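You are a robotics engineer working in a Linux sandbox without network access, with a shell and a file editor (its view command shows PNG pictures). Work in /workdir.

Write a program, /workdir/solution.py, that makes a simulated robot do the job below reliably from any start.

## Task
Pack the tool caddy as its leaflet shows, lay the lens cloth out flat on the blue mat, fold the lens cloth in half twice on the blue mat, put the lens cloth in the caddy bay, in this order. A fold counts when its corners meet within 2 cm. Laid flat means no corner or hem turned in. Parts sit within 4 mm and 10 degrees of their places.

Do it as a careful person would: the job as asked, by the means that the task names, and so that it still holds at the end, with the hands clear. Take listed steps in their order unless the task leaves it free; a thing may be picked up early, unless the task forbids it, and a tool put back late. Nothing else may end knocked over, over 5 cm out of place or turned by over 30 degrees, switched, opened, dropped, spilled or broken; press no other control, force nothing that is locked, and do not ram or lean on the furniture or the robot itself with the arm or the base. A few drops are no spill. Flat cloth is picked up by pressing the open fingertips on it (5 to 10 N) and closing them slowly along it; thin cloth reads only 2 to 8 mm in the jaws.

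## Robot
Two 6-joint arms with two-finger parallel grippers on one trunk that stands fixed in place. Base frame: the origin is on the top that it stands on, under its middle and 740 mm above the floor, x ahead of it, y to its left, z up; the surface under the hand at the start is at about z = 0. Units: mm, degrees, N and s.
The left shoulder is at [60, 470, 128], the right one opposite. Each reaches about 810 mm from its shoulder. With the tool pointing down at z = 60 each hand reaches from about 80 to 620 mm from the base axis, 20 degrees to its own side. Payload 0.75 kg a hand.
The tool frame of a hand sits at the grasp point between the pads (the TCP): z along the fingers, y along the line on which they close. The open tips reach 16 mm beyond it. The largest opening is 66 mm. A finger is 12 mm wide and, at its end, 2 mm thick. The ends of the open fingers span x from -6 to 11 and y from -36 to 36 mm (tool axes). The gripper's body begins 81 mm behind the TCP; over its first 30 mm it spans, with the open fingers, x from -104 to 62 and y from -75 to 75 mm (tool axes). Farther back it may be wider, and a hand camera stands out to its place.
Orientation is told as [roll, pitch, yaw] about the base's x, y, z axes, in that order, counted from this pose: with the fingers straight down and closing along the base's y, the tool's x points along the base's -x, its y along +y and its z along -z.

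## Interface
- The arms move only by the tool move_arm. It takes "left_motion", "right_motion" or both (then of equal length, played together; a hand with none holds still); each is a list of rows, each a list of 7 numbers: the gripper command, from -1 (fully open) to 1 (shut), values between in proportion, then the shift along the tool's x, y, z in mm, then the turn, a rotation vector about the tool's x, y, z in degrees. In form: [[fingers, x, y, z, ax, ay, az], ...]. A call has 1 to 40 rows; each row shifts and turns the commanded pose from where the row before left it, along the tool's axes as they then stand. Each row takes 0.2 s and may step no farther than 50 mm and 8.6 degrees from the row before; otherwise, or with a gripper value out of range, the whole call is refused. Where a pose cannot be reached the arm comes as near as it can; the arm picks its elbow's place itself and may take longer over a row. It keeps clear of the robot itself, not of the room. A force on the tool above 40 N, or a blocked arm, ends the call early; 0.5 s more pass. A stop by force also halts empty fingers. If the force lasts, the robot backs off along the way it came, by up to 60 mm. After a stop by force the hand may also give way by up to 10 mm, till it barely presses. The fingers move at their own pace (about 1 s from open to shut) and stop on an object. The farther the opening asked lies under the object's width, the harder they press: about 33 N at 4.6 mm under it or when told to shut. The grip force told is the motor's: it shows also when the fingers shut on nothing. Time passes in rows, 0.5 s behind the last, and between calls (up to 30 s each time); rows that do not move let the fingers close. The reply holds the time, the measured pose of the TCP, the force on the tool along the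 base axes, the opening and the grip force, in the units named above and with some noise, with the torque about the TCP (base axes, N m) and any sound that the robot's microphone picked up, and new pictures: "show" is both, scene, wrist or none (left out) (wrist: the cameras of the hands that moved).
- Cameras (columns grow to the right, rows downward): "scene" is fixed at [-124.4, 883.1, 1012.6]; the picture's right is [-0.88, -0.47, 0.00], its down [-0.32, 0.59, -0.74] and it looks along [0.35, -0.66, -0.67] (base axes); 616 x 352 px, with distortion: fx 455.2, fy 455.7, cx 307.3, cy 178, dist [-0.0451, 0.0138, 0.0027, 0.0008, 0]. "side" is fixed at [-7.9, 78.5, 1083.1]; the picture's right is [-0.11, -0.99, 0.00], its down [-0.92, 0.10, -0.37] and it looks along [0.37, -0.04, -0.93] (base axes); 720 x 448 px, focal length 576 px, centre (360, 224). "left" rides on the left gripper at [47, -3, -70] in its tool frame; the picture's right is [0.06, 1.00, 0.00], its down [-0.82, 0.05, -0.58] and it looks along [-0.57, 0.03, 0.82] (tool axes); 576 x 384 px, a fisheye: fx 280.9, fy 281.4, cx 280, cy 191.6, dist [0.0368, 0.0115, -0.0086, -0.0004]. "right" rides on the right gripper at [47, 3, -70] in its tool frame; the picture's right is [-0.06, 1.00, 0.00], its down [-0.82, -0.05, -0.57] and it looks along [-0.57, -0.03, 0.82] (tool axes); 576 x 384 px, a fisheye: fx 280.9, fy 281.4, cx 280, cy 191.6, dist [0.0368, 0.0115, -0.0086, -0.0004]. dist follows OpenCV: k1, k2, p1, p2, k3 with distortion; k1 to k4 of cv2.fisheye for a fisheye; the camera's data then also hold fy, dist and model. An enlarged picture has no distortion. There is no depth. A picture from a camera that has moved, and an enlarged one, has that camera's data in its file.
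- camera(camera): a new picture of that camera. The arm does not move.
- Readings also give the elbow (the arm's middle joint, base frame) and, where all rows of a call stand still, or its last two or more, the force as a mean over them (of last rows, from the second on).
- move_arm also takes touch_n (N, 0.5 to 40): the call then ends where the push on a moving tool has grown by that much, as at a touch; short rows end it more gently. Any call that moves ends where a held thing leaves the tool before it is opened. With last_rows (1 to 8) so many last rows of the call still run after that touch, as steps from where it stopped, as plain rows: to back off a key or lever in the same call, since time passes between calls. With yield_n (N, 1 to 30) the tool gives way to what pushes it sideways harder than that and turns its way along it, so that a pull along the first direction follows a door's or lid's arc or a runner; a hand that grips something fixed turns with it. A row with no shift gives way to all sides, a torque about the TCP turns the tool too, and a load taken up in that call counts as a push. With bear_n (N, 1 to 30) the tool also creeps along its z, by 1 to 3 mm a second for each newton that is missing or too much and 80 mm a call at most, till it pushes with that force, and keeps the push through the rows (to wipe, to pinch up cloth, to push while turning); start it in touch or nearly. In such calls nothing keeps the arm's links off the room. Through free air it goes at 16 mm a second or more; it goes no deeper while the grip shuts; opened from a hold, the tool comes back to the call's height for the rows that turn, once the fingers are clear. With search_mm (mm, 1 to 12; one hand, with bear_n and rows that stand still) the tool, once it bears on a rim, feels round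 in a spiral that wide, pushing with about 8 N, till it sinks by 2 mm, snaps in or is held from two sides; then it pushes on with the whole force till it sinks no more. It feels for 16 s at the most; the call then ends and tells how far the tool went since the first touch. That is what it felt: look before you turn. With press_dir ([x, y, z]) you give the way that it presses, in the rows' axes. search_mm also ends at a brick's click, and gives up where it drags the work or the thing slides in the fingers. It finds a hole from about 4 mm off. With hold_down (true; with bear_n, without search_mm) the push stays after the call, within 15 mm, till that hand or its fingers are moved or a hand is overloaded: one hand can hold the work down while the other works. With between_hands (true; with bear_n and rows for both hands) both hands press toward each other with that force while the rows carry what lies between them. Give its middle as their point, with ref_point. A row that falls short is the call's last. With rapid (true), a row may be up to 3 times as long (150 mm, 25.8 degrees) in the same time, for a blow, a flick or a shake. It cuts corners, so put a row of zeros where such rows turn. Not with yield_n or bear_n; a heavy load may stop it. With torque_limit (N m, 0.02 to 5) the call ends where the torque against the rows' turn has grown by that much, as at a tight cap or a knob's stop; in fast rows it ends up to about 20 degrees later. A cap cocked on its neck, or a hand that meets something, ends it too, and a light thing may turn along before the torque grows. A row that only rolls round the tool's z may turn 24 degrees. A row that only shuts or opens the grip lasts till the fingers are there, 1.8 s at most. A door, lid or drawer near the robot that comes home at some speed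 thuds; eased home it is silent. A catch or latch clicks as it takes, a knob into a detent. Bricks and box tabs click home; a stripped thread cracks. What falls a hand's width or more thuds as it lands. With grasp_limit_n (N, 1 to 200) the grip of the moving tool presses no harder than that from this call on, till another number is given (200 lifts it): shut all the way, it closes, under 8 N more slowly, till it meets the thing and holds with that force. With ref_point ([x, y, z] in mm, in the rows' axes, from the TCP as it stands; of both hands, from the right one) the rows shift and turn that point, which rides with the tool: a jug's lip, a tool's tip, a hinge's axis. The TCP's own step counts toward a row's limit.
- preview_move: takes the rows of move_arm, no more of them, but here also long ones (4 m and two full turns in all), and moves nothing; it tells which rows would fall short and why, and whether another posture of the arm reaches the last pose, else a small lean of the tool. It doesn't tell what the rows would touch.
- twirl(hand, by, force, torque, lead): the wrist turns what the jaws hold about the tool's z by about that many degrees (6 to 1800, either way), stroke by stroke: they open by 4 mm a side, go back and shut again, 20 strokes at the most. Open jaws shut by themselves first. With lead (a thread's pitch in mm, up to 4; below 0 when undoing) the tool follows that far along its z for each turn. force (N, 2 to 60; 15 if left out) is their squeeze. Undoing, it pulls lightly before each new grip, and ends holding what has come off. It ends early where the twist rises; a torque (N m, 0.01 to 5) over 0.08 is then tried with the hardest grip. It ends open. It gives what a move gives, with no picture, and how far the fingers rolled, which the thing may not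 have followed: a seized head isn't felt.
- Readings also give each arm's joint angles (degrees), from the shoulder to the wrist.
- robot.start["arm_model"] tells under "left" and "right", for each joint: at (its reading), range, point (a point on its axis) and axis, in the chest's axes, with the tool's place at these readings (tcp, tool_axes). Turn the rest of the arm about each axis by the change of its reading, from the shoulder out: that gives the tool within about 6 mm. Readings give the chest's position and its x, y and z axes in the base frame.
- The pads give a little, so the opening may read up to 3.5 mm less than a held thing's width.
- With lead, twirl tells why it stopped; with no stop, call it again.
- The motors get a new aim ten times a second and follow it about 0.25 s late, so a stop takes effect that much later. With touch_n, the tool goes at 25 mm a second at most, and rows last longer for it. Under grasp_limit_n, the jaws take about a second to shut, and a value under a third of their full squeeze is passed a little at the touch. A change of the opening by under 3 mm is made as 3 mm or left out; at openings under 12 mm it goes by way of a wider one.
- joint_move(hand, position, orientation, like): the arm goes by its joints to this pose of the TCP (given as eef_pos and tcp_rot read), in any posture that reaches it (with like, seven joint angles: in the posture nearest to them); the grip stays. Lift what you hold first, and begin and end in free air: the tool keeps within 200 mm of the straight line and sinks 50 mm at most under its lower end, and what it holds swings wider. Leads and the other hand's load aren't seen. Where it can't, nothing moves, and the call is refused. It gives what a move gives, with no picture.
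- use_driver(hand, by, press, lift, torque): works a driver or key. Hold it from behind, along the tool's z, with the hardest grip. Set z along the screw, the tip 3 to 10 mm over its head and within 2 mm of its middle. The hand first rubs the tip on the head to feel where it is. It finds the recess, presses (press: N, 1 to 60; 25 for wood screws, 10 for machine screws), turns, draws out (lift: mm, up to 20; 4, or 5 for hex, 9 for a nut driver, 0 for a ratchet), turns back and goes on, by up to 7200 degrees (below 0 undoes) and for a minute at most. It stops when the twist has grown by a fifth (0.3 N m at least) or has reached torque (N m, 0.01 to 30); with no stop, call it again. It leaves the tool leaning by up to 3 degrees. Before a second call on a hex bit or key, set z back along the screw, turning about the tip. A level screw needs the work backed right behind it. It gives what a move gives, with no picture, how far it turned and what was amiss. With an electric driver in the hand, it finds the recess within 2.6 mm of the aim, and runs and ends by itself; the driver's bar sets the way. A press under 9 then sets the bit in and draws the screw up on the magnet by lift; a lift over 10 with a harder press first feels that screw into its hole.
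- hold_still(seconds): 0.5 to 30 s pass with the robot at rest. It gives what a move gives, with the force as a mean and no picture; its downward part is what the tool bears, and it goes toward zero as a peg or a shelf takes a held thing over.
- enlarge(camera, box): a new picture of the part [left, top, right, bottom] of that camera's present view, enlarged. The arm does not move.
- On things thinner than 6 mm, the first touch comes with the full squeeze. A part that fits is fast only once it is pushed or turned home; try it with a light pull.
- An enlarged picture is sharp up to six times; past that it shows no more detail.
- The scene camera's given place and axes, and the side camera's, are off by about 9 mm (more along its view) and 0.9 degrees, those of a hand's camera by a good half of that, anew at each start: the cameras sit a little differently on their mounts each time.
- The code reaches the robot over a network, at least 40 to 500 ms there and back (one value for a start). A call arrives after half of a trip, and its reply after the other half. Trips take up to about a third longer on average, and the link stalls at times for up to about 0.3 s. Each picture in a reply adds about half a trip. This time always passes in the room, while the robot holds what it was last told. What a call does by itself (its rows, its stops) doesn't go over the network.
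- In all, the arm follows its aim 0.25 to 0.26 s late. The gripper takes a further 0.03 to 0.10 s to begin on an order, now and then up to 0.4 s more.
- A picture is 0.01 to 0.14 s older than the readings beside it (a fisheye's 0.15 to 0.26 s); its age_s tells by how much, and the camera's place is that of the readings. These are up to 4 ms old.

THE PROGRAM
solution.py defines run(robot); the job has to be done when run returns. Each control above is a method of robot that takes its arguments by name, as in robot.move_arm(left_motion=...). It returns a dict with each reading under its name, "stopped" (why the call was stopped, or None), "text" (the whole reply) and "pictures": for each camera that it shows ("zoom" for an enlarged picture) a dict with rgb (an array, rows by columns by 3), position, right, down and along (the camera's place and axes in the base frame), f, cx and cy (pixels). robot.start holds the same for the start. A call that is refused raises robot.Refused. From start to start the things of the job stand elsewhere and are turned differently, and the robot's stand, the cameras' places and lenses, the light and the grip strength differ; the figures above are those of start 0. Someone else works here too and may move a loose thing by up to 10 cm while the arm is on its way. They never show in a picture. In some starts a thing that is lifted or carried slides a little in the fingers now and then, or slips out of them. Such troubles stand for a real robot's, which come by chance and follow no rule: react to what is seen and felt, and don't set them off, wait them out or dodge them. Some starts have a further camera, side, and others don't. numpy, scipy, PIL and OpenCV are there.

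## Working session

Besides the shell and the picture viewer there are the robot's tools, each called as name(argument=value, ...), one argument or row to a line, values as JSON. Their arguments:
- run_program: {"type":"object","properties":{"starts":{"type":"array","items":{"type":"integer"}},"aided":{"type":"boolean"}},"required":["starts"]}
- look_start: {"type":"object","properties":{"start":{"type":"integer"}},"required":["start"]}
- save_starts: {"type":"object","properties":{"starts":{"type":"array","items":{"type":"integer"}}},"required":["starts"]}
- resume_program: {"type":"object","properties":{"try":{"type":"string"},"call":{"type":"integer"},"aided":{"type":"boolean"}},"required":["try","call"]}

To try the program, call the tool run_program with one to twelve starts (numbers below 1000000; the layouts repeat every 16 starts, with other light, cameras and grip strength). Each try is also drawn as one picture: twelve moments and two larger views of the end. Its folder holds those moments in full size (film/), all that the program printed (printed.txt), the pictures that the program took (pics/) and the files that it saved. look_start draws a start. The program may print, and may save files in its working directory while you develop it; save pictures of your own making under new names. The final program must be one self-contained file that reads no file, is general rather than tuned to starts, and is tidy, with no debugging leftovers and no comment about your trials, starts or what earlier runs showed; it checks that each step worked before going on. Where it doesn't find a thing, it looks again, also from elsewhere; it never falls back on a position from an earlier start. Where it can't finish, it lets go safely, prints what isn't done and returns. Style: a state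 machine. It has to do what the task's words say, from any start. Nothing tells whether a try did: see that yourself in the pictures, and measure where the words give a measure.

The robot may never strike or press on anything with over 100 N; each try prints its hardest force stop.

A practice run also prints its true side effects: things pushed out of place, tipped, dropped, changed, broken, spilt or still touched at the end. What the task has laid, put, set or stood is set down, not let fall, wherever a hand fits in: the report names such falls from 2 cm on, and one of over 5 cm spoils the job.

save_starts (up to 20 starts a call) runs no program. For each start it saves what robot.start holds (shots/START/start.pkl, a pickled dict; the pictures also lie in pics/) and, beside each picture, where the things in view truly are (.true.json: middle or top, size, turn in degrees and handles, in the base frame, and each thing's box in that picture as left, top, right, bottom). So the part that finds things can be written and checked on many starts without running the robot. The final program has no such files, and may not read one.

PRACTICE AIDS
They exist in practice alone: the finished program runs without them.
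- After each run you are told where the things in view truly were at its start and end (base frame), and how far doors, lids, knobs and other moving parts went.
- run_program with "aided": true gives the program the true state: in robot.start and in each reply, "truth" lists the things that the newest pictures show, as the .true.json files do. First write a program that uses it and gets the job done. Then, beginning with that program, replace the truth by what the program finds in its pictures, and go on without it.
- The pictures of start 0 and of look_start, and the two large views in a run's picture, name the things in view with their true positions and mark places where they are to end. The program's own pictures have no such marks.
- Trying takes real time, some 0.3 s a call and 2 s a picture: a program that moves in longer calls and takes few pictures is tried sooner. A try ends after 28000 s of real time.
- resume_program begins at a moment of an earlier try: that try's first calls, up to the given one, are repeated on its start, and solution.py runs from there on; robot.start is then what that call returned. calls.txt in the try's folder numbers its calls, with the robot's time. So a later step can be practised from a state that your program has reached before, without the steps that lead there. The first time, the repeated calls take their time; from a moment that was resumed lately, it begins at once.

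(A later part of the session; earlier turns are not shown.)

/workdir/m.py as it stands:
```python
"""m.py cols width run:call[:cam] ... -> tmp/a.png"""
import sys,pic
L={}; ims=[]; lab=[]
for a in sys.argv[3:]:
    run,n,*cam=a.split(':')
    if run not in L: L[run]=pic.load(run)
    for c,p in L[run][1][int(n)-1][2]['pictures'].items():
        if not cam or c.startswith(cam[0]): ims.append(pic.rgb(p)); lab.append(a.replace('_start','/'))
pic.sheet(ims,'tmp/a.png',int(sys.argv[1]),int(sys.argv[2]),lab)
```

resume_program(
  try="027_start1",
  call=231,
  aided=true,
)

```text
start 1: the program ran to its end; ended at 915 s after 63 calls; force stops 0; side effects: none; picture: runs/031_start1/film.png
truly, at the start (base frame, mm): solder pump middle [423.0, -408.0, 11.0], turned -97.0 degrees; tip pack middle [538.0, -457.0, 17.0], turned 162.0 degrees; pocket multimeter middle [241.0, -380.0, 15.0], turned -46.0 degrees; meter battery middle [639.0, -443.0, 24.0], turned -21.0 degrees; meter battery middle [577.0, -504.0, 24.0], turned -34.0 degrees; flux bottle middle [545.0, -391.0, 39.0], turned -72.0 degrees; solder spool middle [342.0, -369.0, 15.0], turned 3.0 degrees; tip cleaner middle [347.0, -437.0, 14.0], turned 28.0 degrees; wire spool middle [484.0, -615.0, 17.0], turned 62.0 degrees; wire spool middle [668.0, -599.0, 17.0], turned -53.0 degrees; lens cloth middle [302.0, -583.0, 9.0], its own corners [[179.0, -535.0, 1.0], [191.0, -646.0, 1.0], [429.0, -610.0, 1.0], [415.0, -529.0, 1.0]], 42% lying open; blue mat top [370.0, 90.0, 2.0], turned -90.0 degrees; caddy bay top [482.0, -190.0, 7.0], turned -90.0 degrees; brown mailer right back ear middle [401.0, 452.0, 2.0], turned to 0.0 degrees (shut 90.0, open 0.0); brown mailer right outer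 wall middle [320.0, 443.0, 2.0], turned to -0.0 degrees (shut 90.0, open 0.0); brown mailer right lid wing middle [485.0, 462.0, 2.0], turned to 0.0 degrees (shut 90.0, open 0.0)
truly, at the end (base frame, mm): solder pump middle [238.0, -167.0, 23.0], turned -90.0 degrees; tip pack middle [239.0, -268.0, 29.0], turned -90.0 degrees; pocket multimeter middle [293.0, -139.0, 27.0], turned -90.0 degrees; meter battery middle [293.0, -200.0, 36.0], turned -90.0 degrees; meter battery middle [294.0, -232.0, 36.0], turned 90.0 degrees; flux bottle middle [295.0, -268.0, 51.0], turned -23.0 degrees; solder spool middle [362.0, -114.0, 27.0], turned 34.0 degrees; tip cleaner middle [362.0, -169.0, 26.0], turned 57.0 degrees; wire spool middle [361.0, -220.0, 29.0], turned 133.0 degrees; wire spool middle [363.0, -267.0, 29.0], turned -2.0 degrees; lens cloth middle [483.0, -139.0, 18.0], its own corners [[439.0, -244.0, 20.0], [542.0, -78.0, 32.0], [555.0, -87.0, 41.0], [522.0, -86.0, 41.0]], 33% lying open; blue mat top [370.0, 90.0, 2.0], turned -90.0 degrees; caddy bay top [482.0, -190.0, 7.0], turned -90.0 degrees; brown mailer right outer wall middle [320.0, 443.0, 2.0], turned to -0.0 degrees (shut 90.0, open 0.0); brown mailer right wall top middle [320.0, 410.0, 2.0], turned to 0.0 degrees (shut 90.0, open 0.0); brown mailer right inner wall middle [320.0, 378.0, 2.0], turned to 0.0 degrees (shut 90.0, open 0.0)
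truly, parts that move: brown mailer right back ear turns from 90 (shut) to 0 (open) degrees: 0 at the start, 0 to 0 on the way, 0 at the end; brown mailer right outer wall turns from 90 (shut) to 0 (open) degrees: -0 at the start, -0 to -0 on the way, -0 at the end; brown mailer right lid wing turns from 90 (shut) to 0 (open) degrees: 0 at the start, 0 to 0 on the way, 0 at the end; brown mailer right wall top turns from 90 (shut) to 0 (open) degrees: 0 at the start, 0 to 0 on the way, 0 at the end; brown mailer right inner wall turns from 90 (shut) to 0 (open) degrees: 0 at the start, 0 to 0 on the way, 0 at the end
{} 777
{} 837
{} 915
```

```bash
cd /workdir; grep -v why runs/031_start1/say.txt | cut -c1-200
```

```text
[0] >> inspect
[3]   overview area 1.018 in view 1.00 | true 474,200,3 238,198,6 222,-45,4 465,-49,4 open 0.99 top 9
[3] << inspect lacking 7.7 t=721 cpu=1.5
[3] >> fold_once
[3]   plan 0 [('l', -1, 0), ('r', -1, 4)]
[6]     lead l 234,-37,49 o36.0 F1,-5,1 r 454,-39,45 o36.0 F7,7,1 | 474,200,3 238,198,6 222,-45,4 465,-49,4 open 0.99 top 9
[6]     fitted [-2.  -1.4] G28 aside -12
[6]     fitted [ 0.4 -3. ] G28 aside 12
[9]     press l F-4,13,7 off [ 0.8 -3.1  0.3] tilt [ 0.9 -0.2] r F-8,-8,12 off [0.8 0.3 1.1] tilt [-0.3 -0.2]
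[11]     lead l 234,-20,19 o2.1 F0,0,0 r 455,-21,21 o2.1 F5,6,0 | 473,199,3 237,196,6 223,-19,19 458,-22,19 open 0.91 top 32
[11]     pinch l at 234,-19,2 G28 o2.1 r at 454,-22,2 G28 o2.1
[12]     lead l 241,-22,60 o2.1 F4,-10,0 r 461,-18,62 o2.1 F6,6,2 | 464,94,3 233,85,6 231,-21,59 464,-18,61 open 0.57 top 73
[12]     second look 232,84,3 expected 232,66,3
[12]     second look 464,91,3 expected 467,67,3
[13]     lead l 239,57,11 o2.1 F-1,3,-3 r 461,64,15 o2.1 F-4,-5,-1 | 465,95,3 232,85,5 229,57,10 464,64,14 open 0.45 top 29
[14]     lead l 237,74,40 o25.8 F0,1,0 r 459,81,46 o26.1 F0,0,0 | 465,95,3 232,86,4 233,78,16 466,70,15 open 0.49 top 17
[15] << fold_once  t=763 cpu=3.6
[15] >> check_first_fold
[18]   overview area 0.500 in view 1.00 | true 465,95,3 232,86,4 233,78,16 466,70,15 open 0.49 top 17
[18] << check_first_fold shape 344,31 0.9 [245.8 120.6] t=777 cpu=1.3
[20]   peek 232,86,4 300 283 153 465,95,3 232,86,4 233,78,16 466,70,15 open 0.49 top 17
[22]   peek 465,95,3 250 279 150 465,95,3 232,86,4 233,78,16 466,70,15 open 0.49 top 17
[22] >> fold_twice
[22]   plan 0 [('l', -1, -16), ('r', 1, -20)]
[25]     lead l 454,75,51 o37.8 F3,-1,1 r 465,-12,49 o38.1 F7,6,1 | 465,95,3 232,86,4 233,78,16 466,70,15 open 0.49 top 17
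[25]     fitted [ 1.5 -0.5] G28 aside 16
[25]     fitted [-5.9 -5.6] G28 aside -12
[28]     press l F-7,8,9 off [ 3.3 -2.3 -0.4] tilt [0.8 0.7] r F-12,-12,10 off [2.1 1.  1.1] tilt [-0.3  0.5]
[30]     lead l 437,73,21 o1.8 F-2,1,-1 r 441,-18,24 o1.8 F-6,-4,0 | 460,90,4 232,86,4 241,91,15 439,61,29 open 0.47 top 32
[30]     pinch l at 438,74,2 G28 o1.8 r at 439,-18,2 G28 o1.8
[31]     lead l 311,62,63 o1.8 F2,-3,0 r 303,-28,66 o1.8 F2,2,0 | 387,-4,3 232,86,4 241,93,15 312,50,71 open 0.30 top 73
[31]     second look 233,84,4 expected 230,83,4
[31]     second look 214,-19,4 expected 221,-31,4
[32]     lead l 253,67,13 o1.8 F-1,2,-1 r 245,-24,16 o1.8 F1,1,-1 | 343,-4,21 232,86,4 241,96,14 253,55,21 open 0.24 top 42
[33]     lead l 237,67,39 o26.4 F1,-2,-1 r 226,-22,42 o26.4 F0,1,-1 | 343,-3,21 232,86,4 241,97,14 223,62,3 open 0.25 top 37
[34] << fold_twice  t=828 cpu=1.0
[34] >> check_second_fold
[36]   overview area 0.256 in view 1.00 | true 343,-2,21 231,86,4 240,97,14 222,62,3 open 0.25 top 37
[36] << check_second_fold shape 278,33 0.1 [117.5 129.3] t=837 cpu=0.3
[38]   peek 231,86,4 315 282 158 343,-2,21 231,86,4 240,97,14 222,62,3 open 0.25 top 37
[38] >> stow
[38]   plan 0 [('r', -1, 12)]
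[41]     lead r 336,33,51 o30.3 F-1,-3,-1 | 343,-2,21 231,86,4 240,97,14 222,62,3 open 0.25 top 37
[41]     fitted [-1. -0.] G18 aside 0
[44]     press r F-2,-4,13 off [ 2.9 -0.6  1.1] tilt [ 0.  -0.5]
[46]     lead r 317,30,16 o0.0 F0,-2,-1 | 336,-6,24 231,86,3 237,97,15 225,64,3 open 0.26 top 42
[46]     pinch r at 318,33,2 G18 o0.0
[47]     lead r 334,31,51 o30.0 F1,0,-1 | 337,-7,24 231,86,3 237,97,15 225,64,3 open 0.26 top 42
[47]     fitted [4. 0.] G22 aside 0
[50]     press r F-6,-10,13 off [ 0.8 -1.1  1.1] tilt [-0.3 -0.1]
[52]     lead r 318,32,15 o0.0 F-2,-3,-1 | 332,-8,23 228,86,3 232,98,15 220,64,3 open 0.26 top 41
[52]     pinch r at 318,33,2 G22 o0.0
[53]     lead r 336,33,49 o33.9 F0,1,0 | 332,-9,22 228,86,3 232,98,15 220,64,3 open 0.26 top 41
[53]     fitted [-5. -0.] G26 aside 0
[56]     press r F-8,-12,9 off [2.3 1.7 1. ] tilt [ 0.1 -0.4]
[58]     lead r 309,33,17 o1.8 F3,4,-1 | 314,-6,27 226,87,3 229,99,15 217,66,3 open 0.26 top 39
[58]     pinch r at 309,33,2 G26 o1.8
[59]     lead r 483,-238,18 o1.5 F4,2,0 | 444,-237,23 543,-76,32 556,-85,41 524,-84,41 open 0.33 top 54
[61] << stow  t=904 cpu=0.7
[61] >> check_bay
[62]   overview area 0.351 in view 1.00 | true 441,-242,20 543,-76,32 556,-85,41 523,-84,41 open 0.33 top 53
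[63] << check_bay  t=915 cpu=0.2
```

```bash
cd /workdir; python3 m.py 4 2000 031_start1:11 031_start1:13 031_start1:14 031_start1:18 031_start1:25:l 031_start1:30 031_start1:19 031_start1:21; cp tmp/a.png tmp/b.png; python3 m.py 2 1200 031_start1:20 031_start1:22
```

```text
(no output)
```

View /workdir/tmp/b.png

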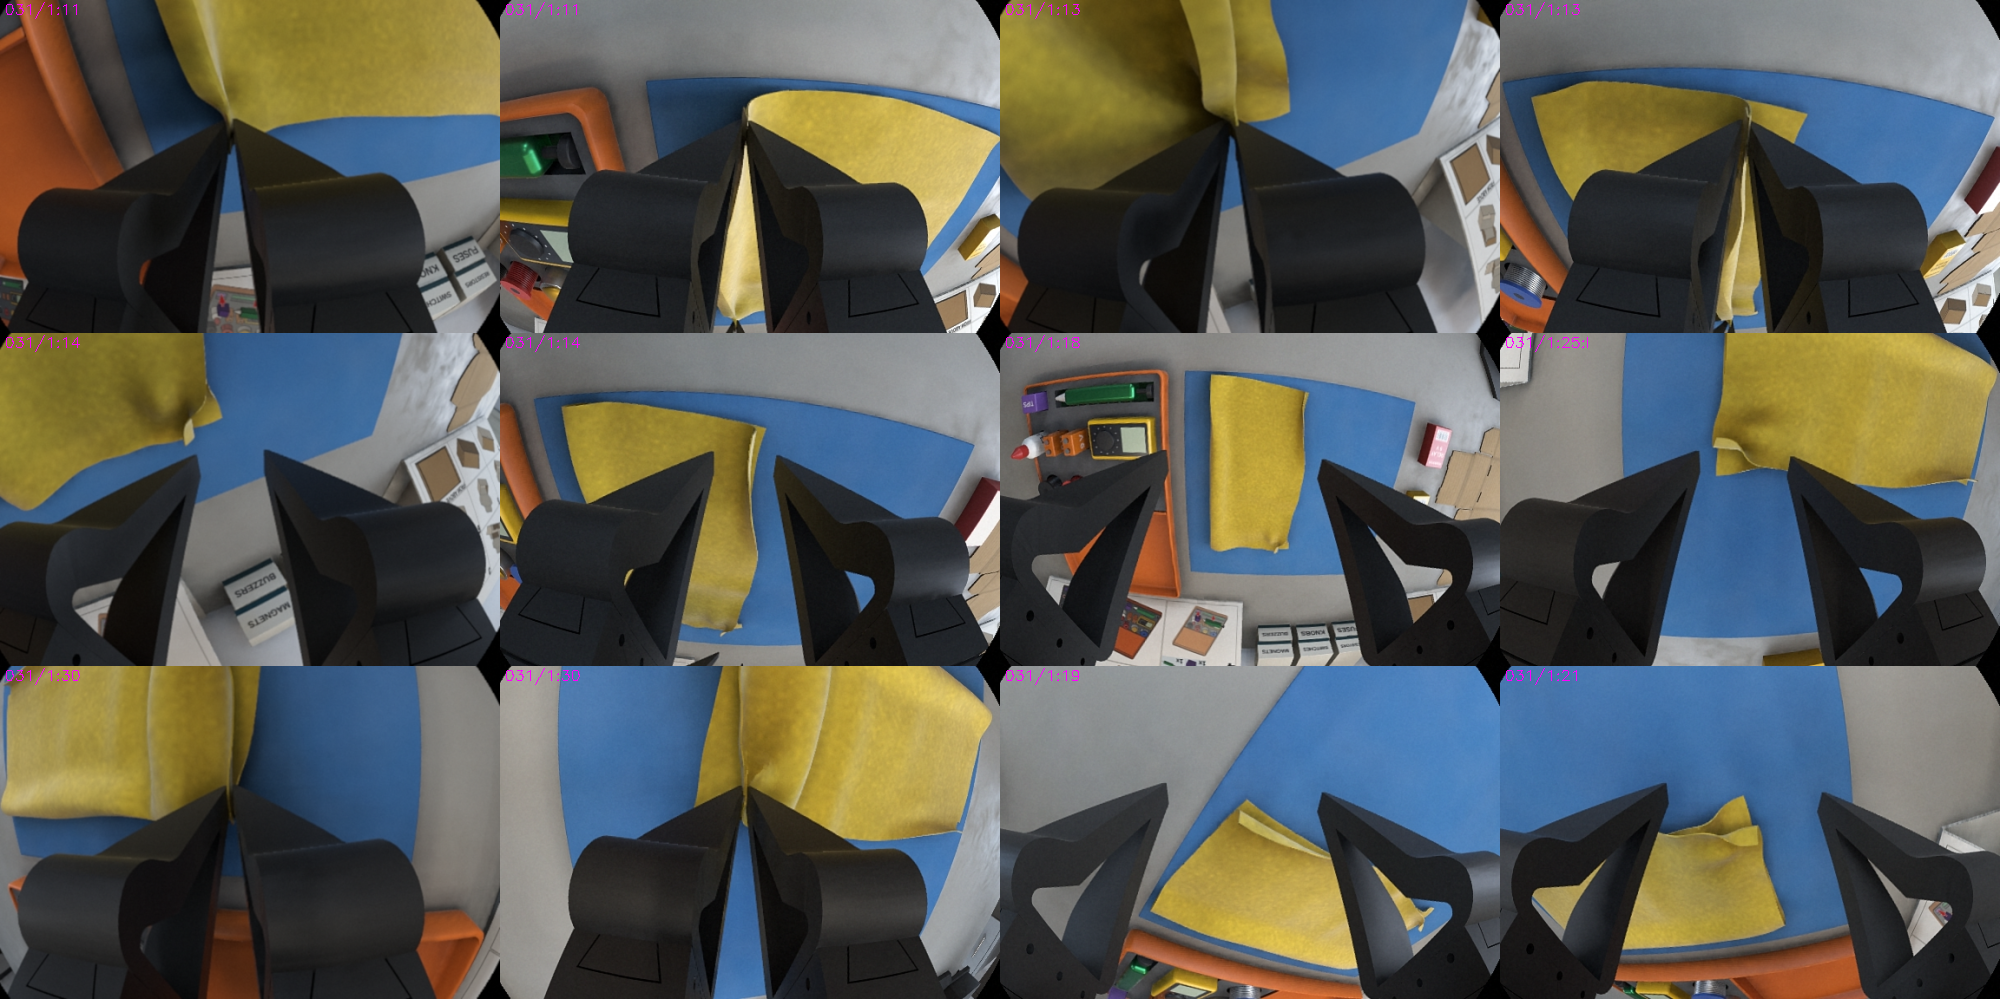

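View /workdir/tmp/a.png

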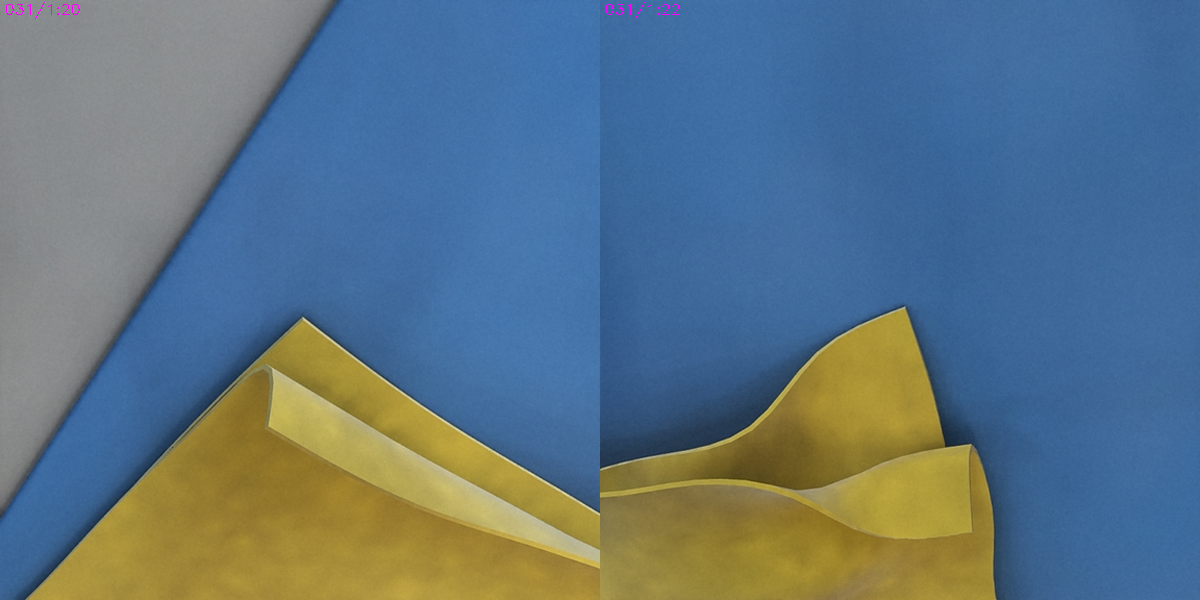

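```bash
cd /workdir
cat ed.py; grep -v why runs/025_start1/say.txt | head -40 | cut -c1-200; grep -v why runs/026_start*/say.txt | head -30 | cut -c1-200
```

```text
def sub(p,*pairs):
    s=open(p).read()
    for a,b in pairs:
        assert s.count(a)==1,(p,a,s.count(a)); s=s.replace(a,b)
    open(p,'w').write(s)
def between(p,a,b,new):
    s=open(p).read(); i=s.index(a); j=s.index(b,i) if b else len(s)
    open(p,'w').write(s[:i]+new+s[j:])
[0] >> find
[3]   overview area 0.450 in view 1.00 | true 181,-534,1 194,-645,1 432,-608,1 417,-527,1 open 0.42 top 31
[3] << find  t=528 cpu=1.2
[3] >> fetch
[3]   plan 0 [('r', 1, 4)]
[5]     lead r 244,-556,48 o43.5 F1,0,1 | 181,-534,1 194,-645,1 432,-608,1 417,-527,1 open 0.42 top 31
[11]   overview area 0.822 in view 0.68 | true 121,-193,1 20,-405,4 244,-496,5 303,-324,4 open 0.84 top 23
[11] << fetch  t=557 cpu=0.5
[11] >> lift
[11]   plan None False
[11]   plan None False
[11]   plan None False
[11]   plan None False
[11]   plan None False
[11]   plan None False
[11]   plan None False
[11]   plan None False
[11]   plan None False
[11] << lift  t=557 cpu=7.0
[11] >> fetch
[11]   plan 0 [('r', 1, 0)]
[13]     lead r 145,-239,48 o43.5 F-1,-2,-2 | 121,-193,1 20,-405,4 244,-496,5 303,-324,4 open 0.84 top 23
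[18]   overview area 0.791 in view 0.67 | true 121,-185,1 12,-392,4 234,-490,5 291,-314,5 open 0.82 top 25
[18] << fetch  t=587 cpu=0.5
[18] >> lift
[18]   plan None False
[18]   plan None False
[18]   plan None False
[18]   plan 0 [('l', 1, 40), ('r', -1, 0)]
[22]     lead l 110,-217,50 o32.1 F1,5,-1 r 275,-330,43 o31.5 F-2,0,-2 | 121,-185,1 12,-392,4 234,-490,5 291,-314,5 open 0.82 top 25
[22]     shift [0. 0.]
[22]     shift [-0.7  0. ]
[24]     press l d5.3 F8 off 1,-2,0 r d0.8 F18 off 2,1,1
[26]     lead l 100,-225,21 o1.8 F1,-8,1 r 271,-346,19 o1.8 F-3,0,0 | 101,-191,15 12,-392,4 233,-490,5 279,-338,7 open 0.75 top 30
[26]     pinch l at 96,-225,1 G41 o1.8 r at 273,-345,1 G41 o1.8
[27]     lead l 147,-86,249 o1.8 F2,-9,4 r 181,-293,252 o1.8 F-1,1,-1 | 162,-61,257 147,-80,52 187,-312,45 192,-301,239 open 0.16 top 258
[27]   plan 0 [('l', 1, 8), ('r', -1, 8)]
[28]     lead l 146,183,251 o1.8 F1,-3,-2 r 144,-30,251 o1.8 F-1,1,-3 | 
[28] << lift  t=628 cpu=3.3
[28] >> lay
[4]   overview area 0.973 in view 1.00 | true 474,201,3 238,198,6 222,-45,4 458,-29,4 open 0.95 top 20
[4]   plan None False
[4] Traceback (most recent call last):
  File "solution.py", line 2571, in run
    try: trial(robot)
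         ~~~~~^^^^^^^
  File "solution.py", line 2672, in trial
    h.plan({L:track}); h.slide(L,track); w.look(L); say('dragged',sides(w))
                       ~~~~~~~^^^^^^^^^
  File "solution.py", line 2121, in slide
    self.reach({arm: replace(track[0], point=track[0].point + HOVER * UP)})
    ~~~~~~~~~~^^^^^^^^^^^^^^^^^^^^^^^^^^^^^^^^^^^^^^^^^^^^^^^^^^^^^^^^^^^^^
  File "solution.py", line 2111, in reach
    pose = self.holds[arm].pose(station)
           ~~~~~~~~~~^^^^^
KeyError: <<run_path>.Arm object at 0x7fa9dd7bae40>
```

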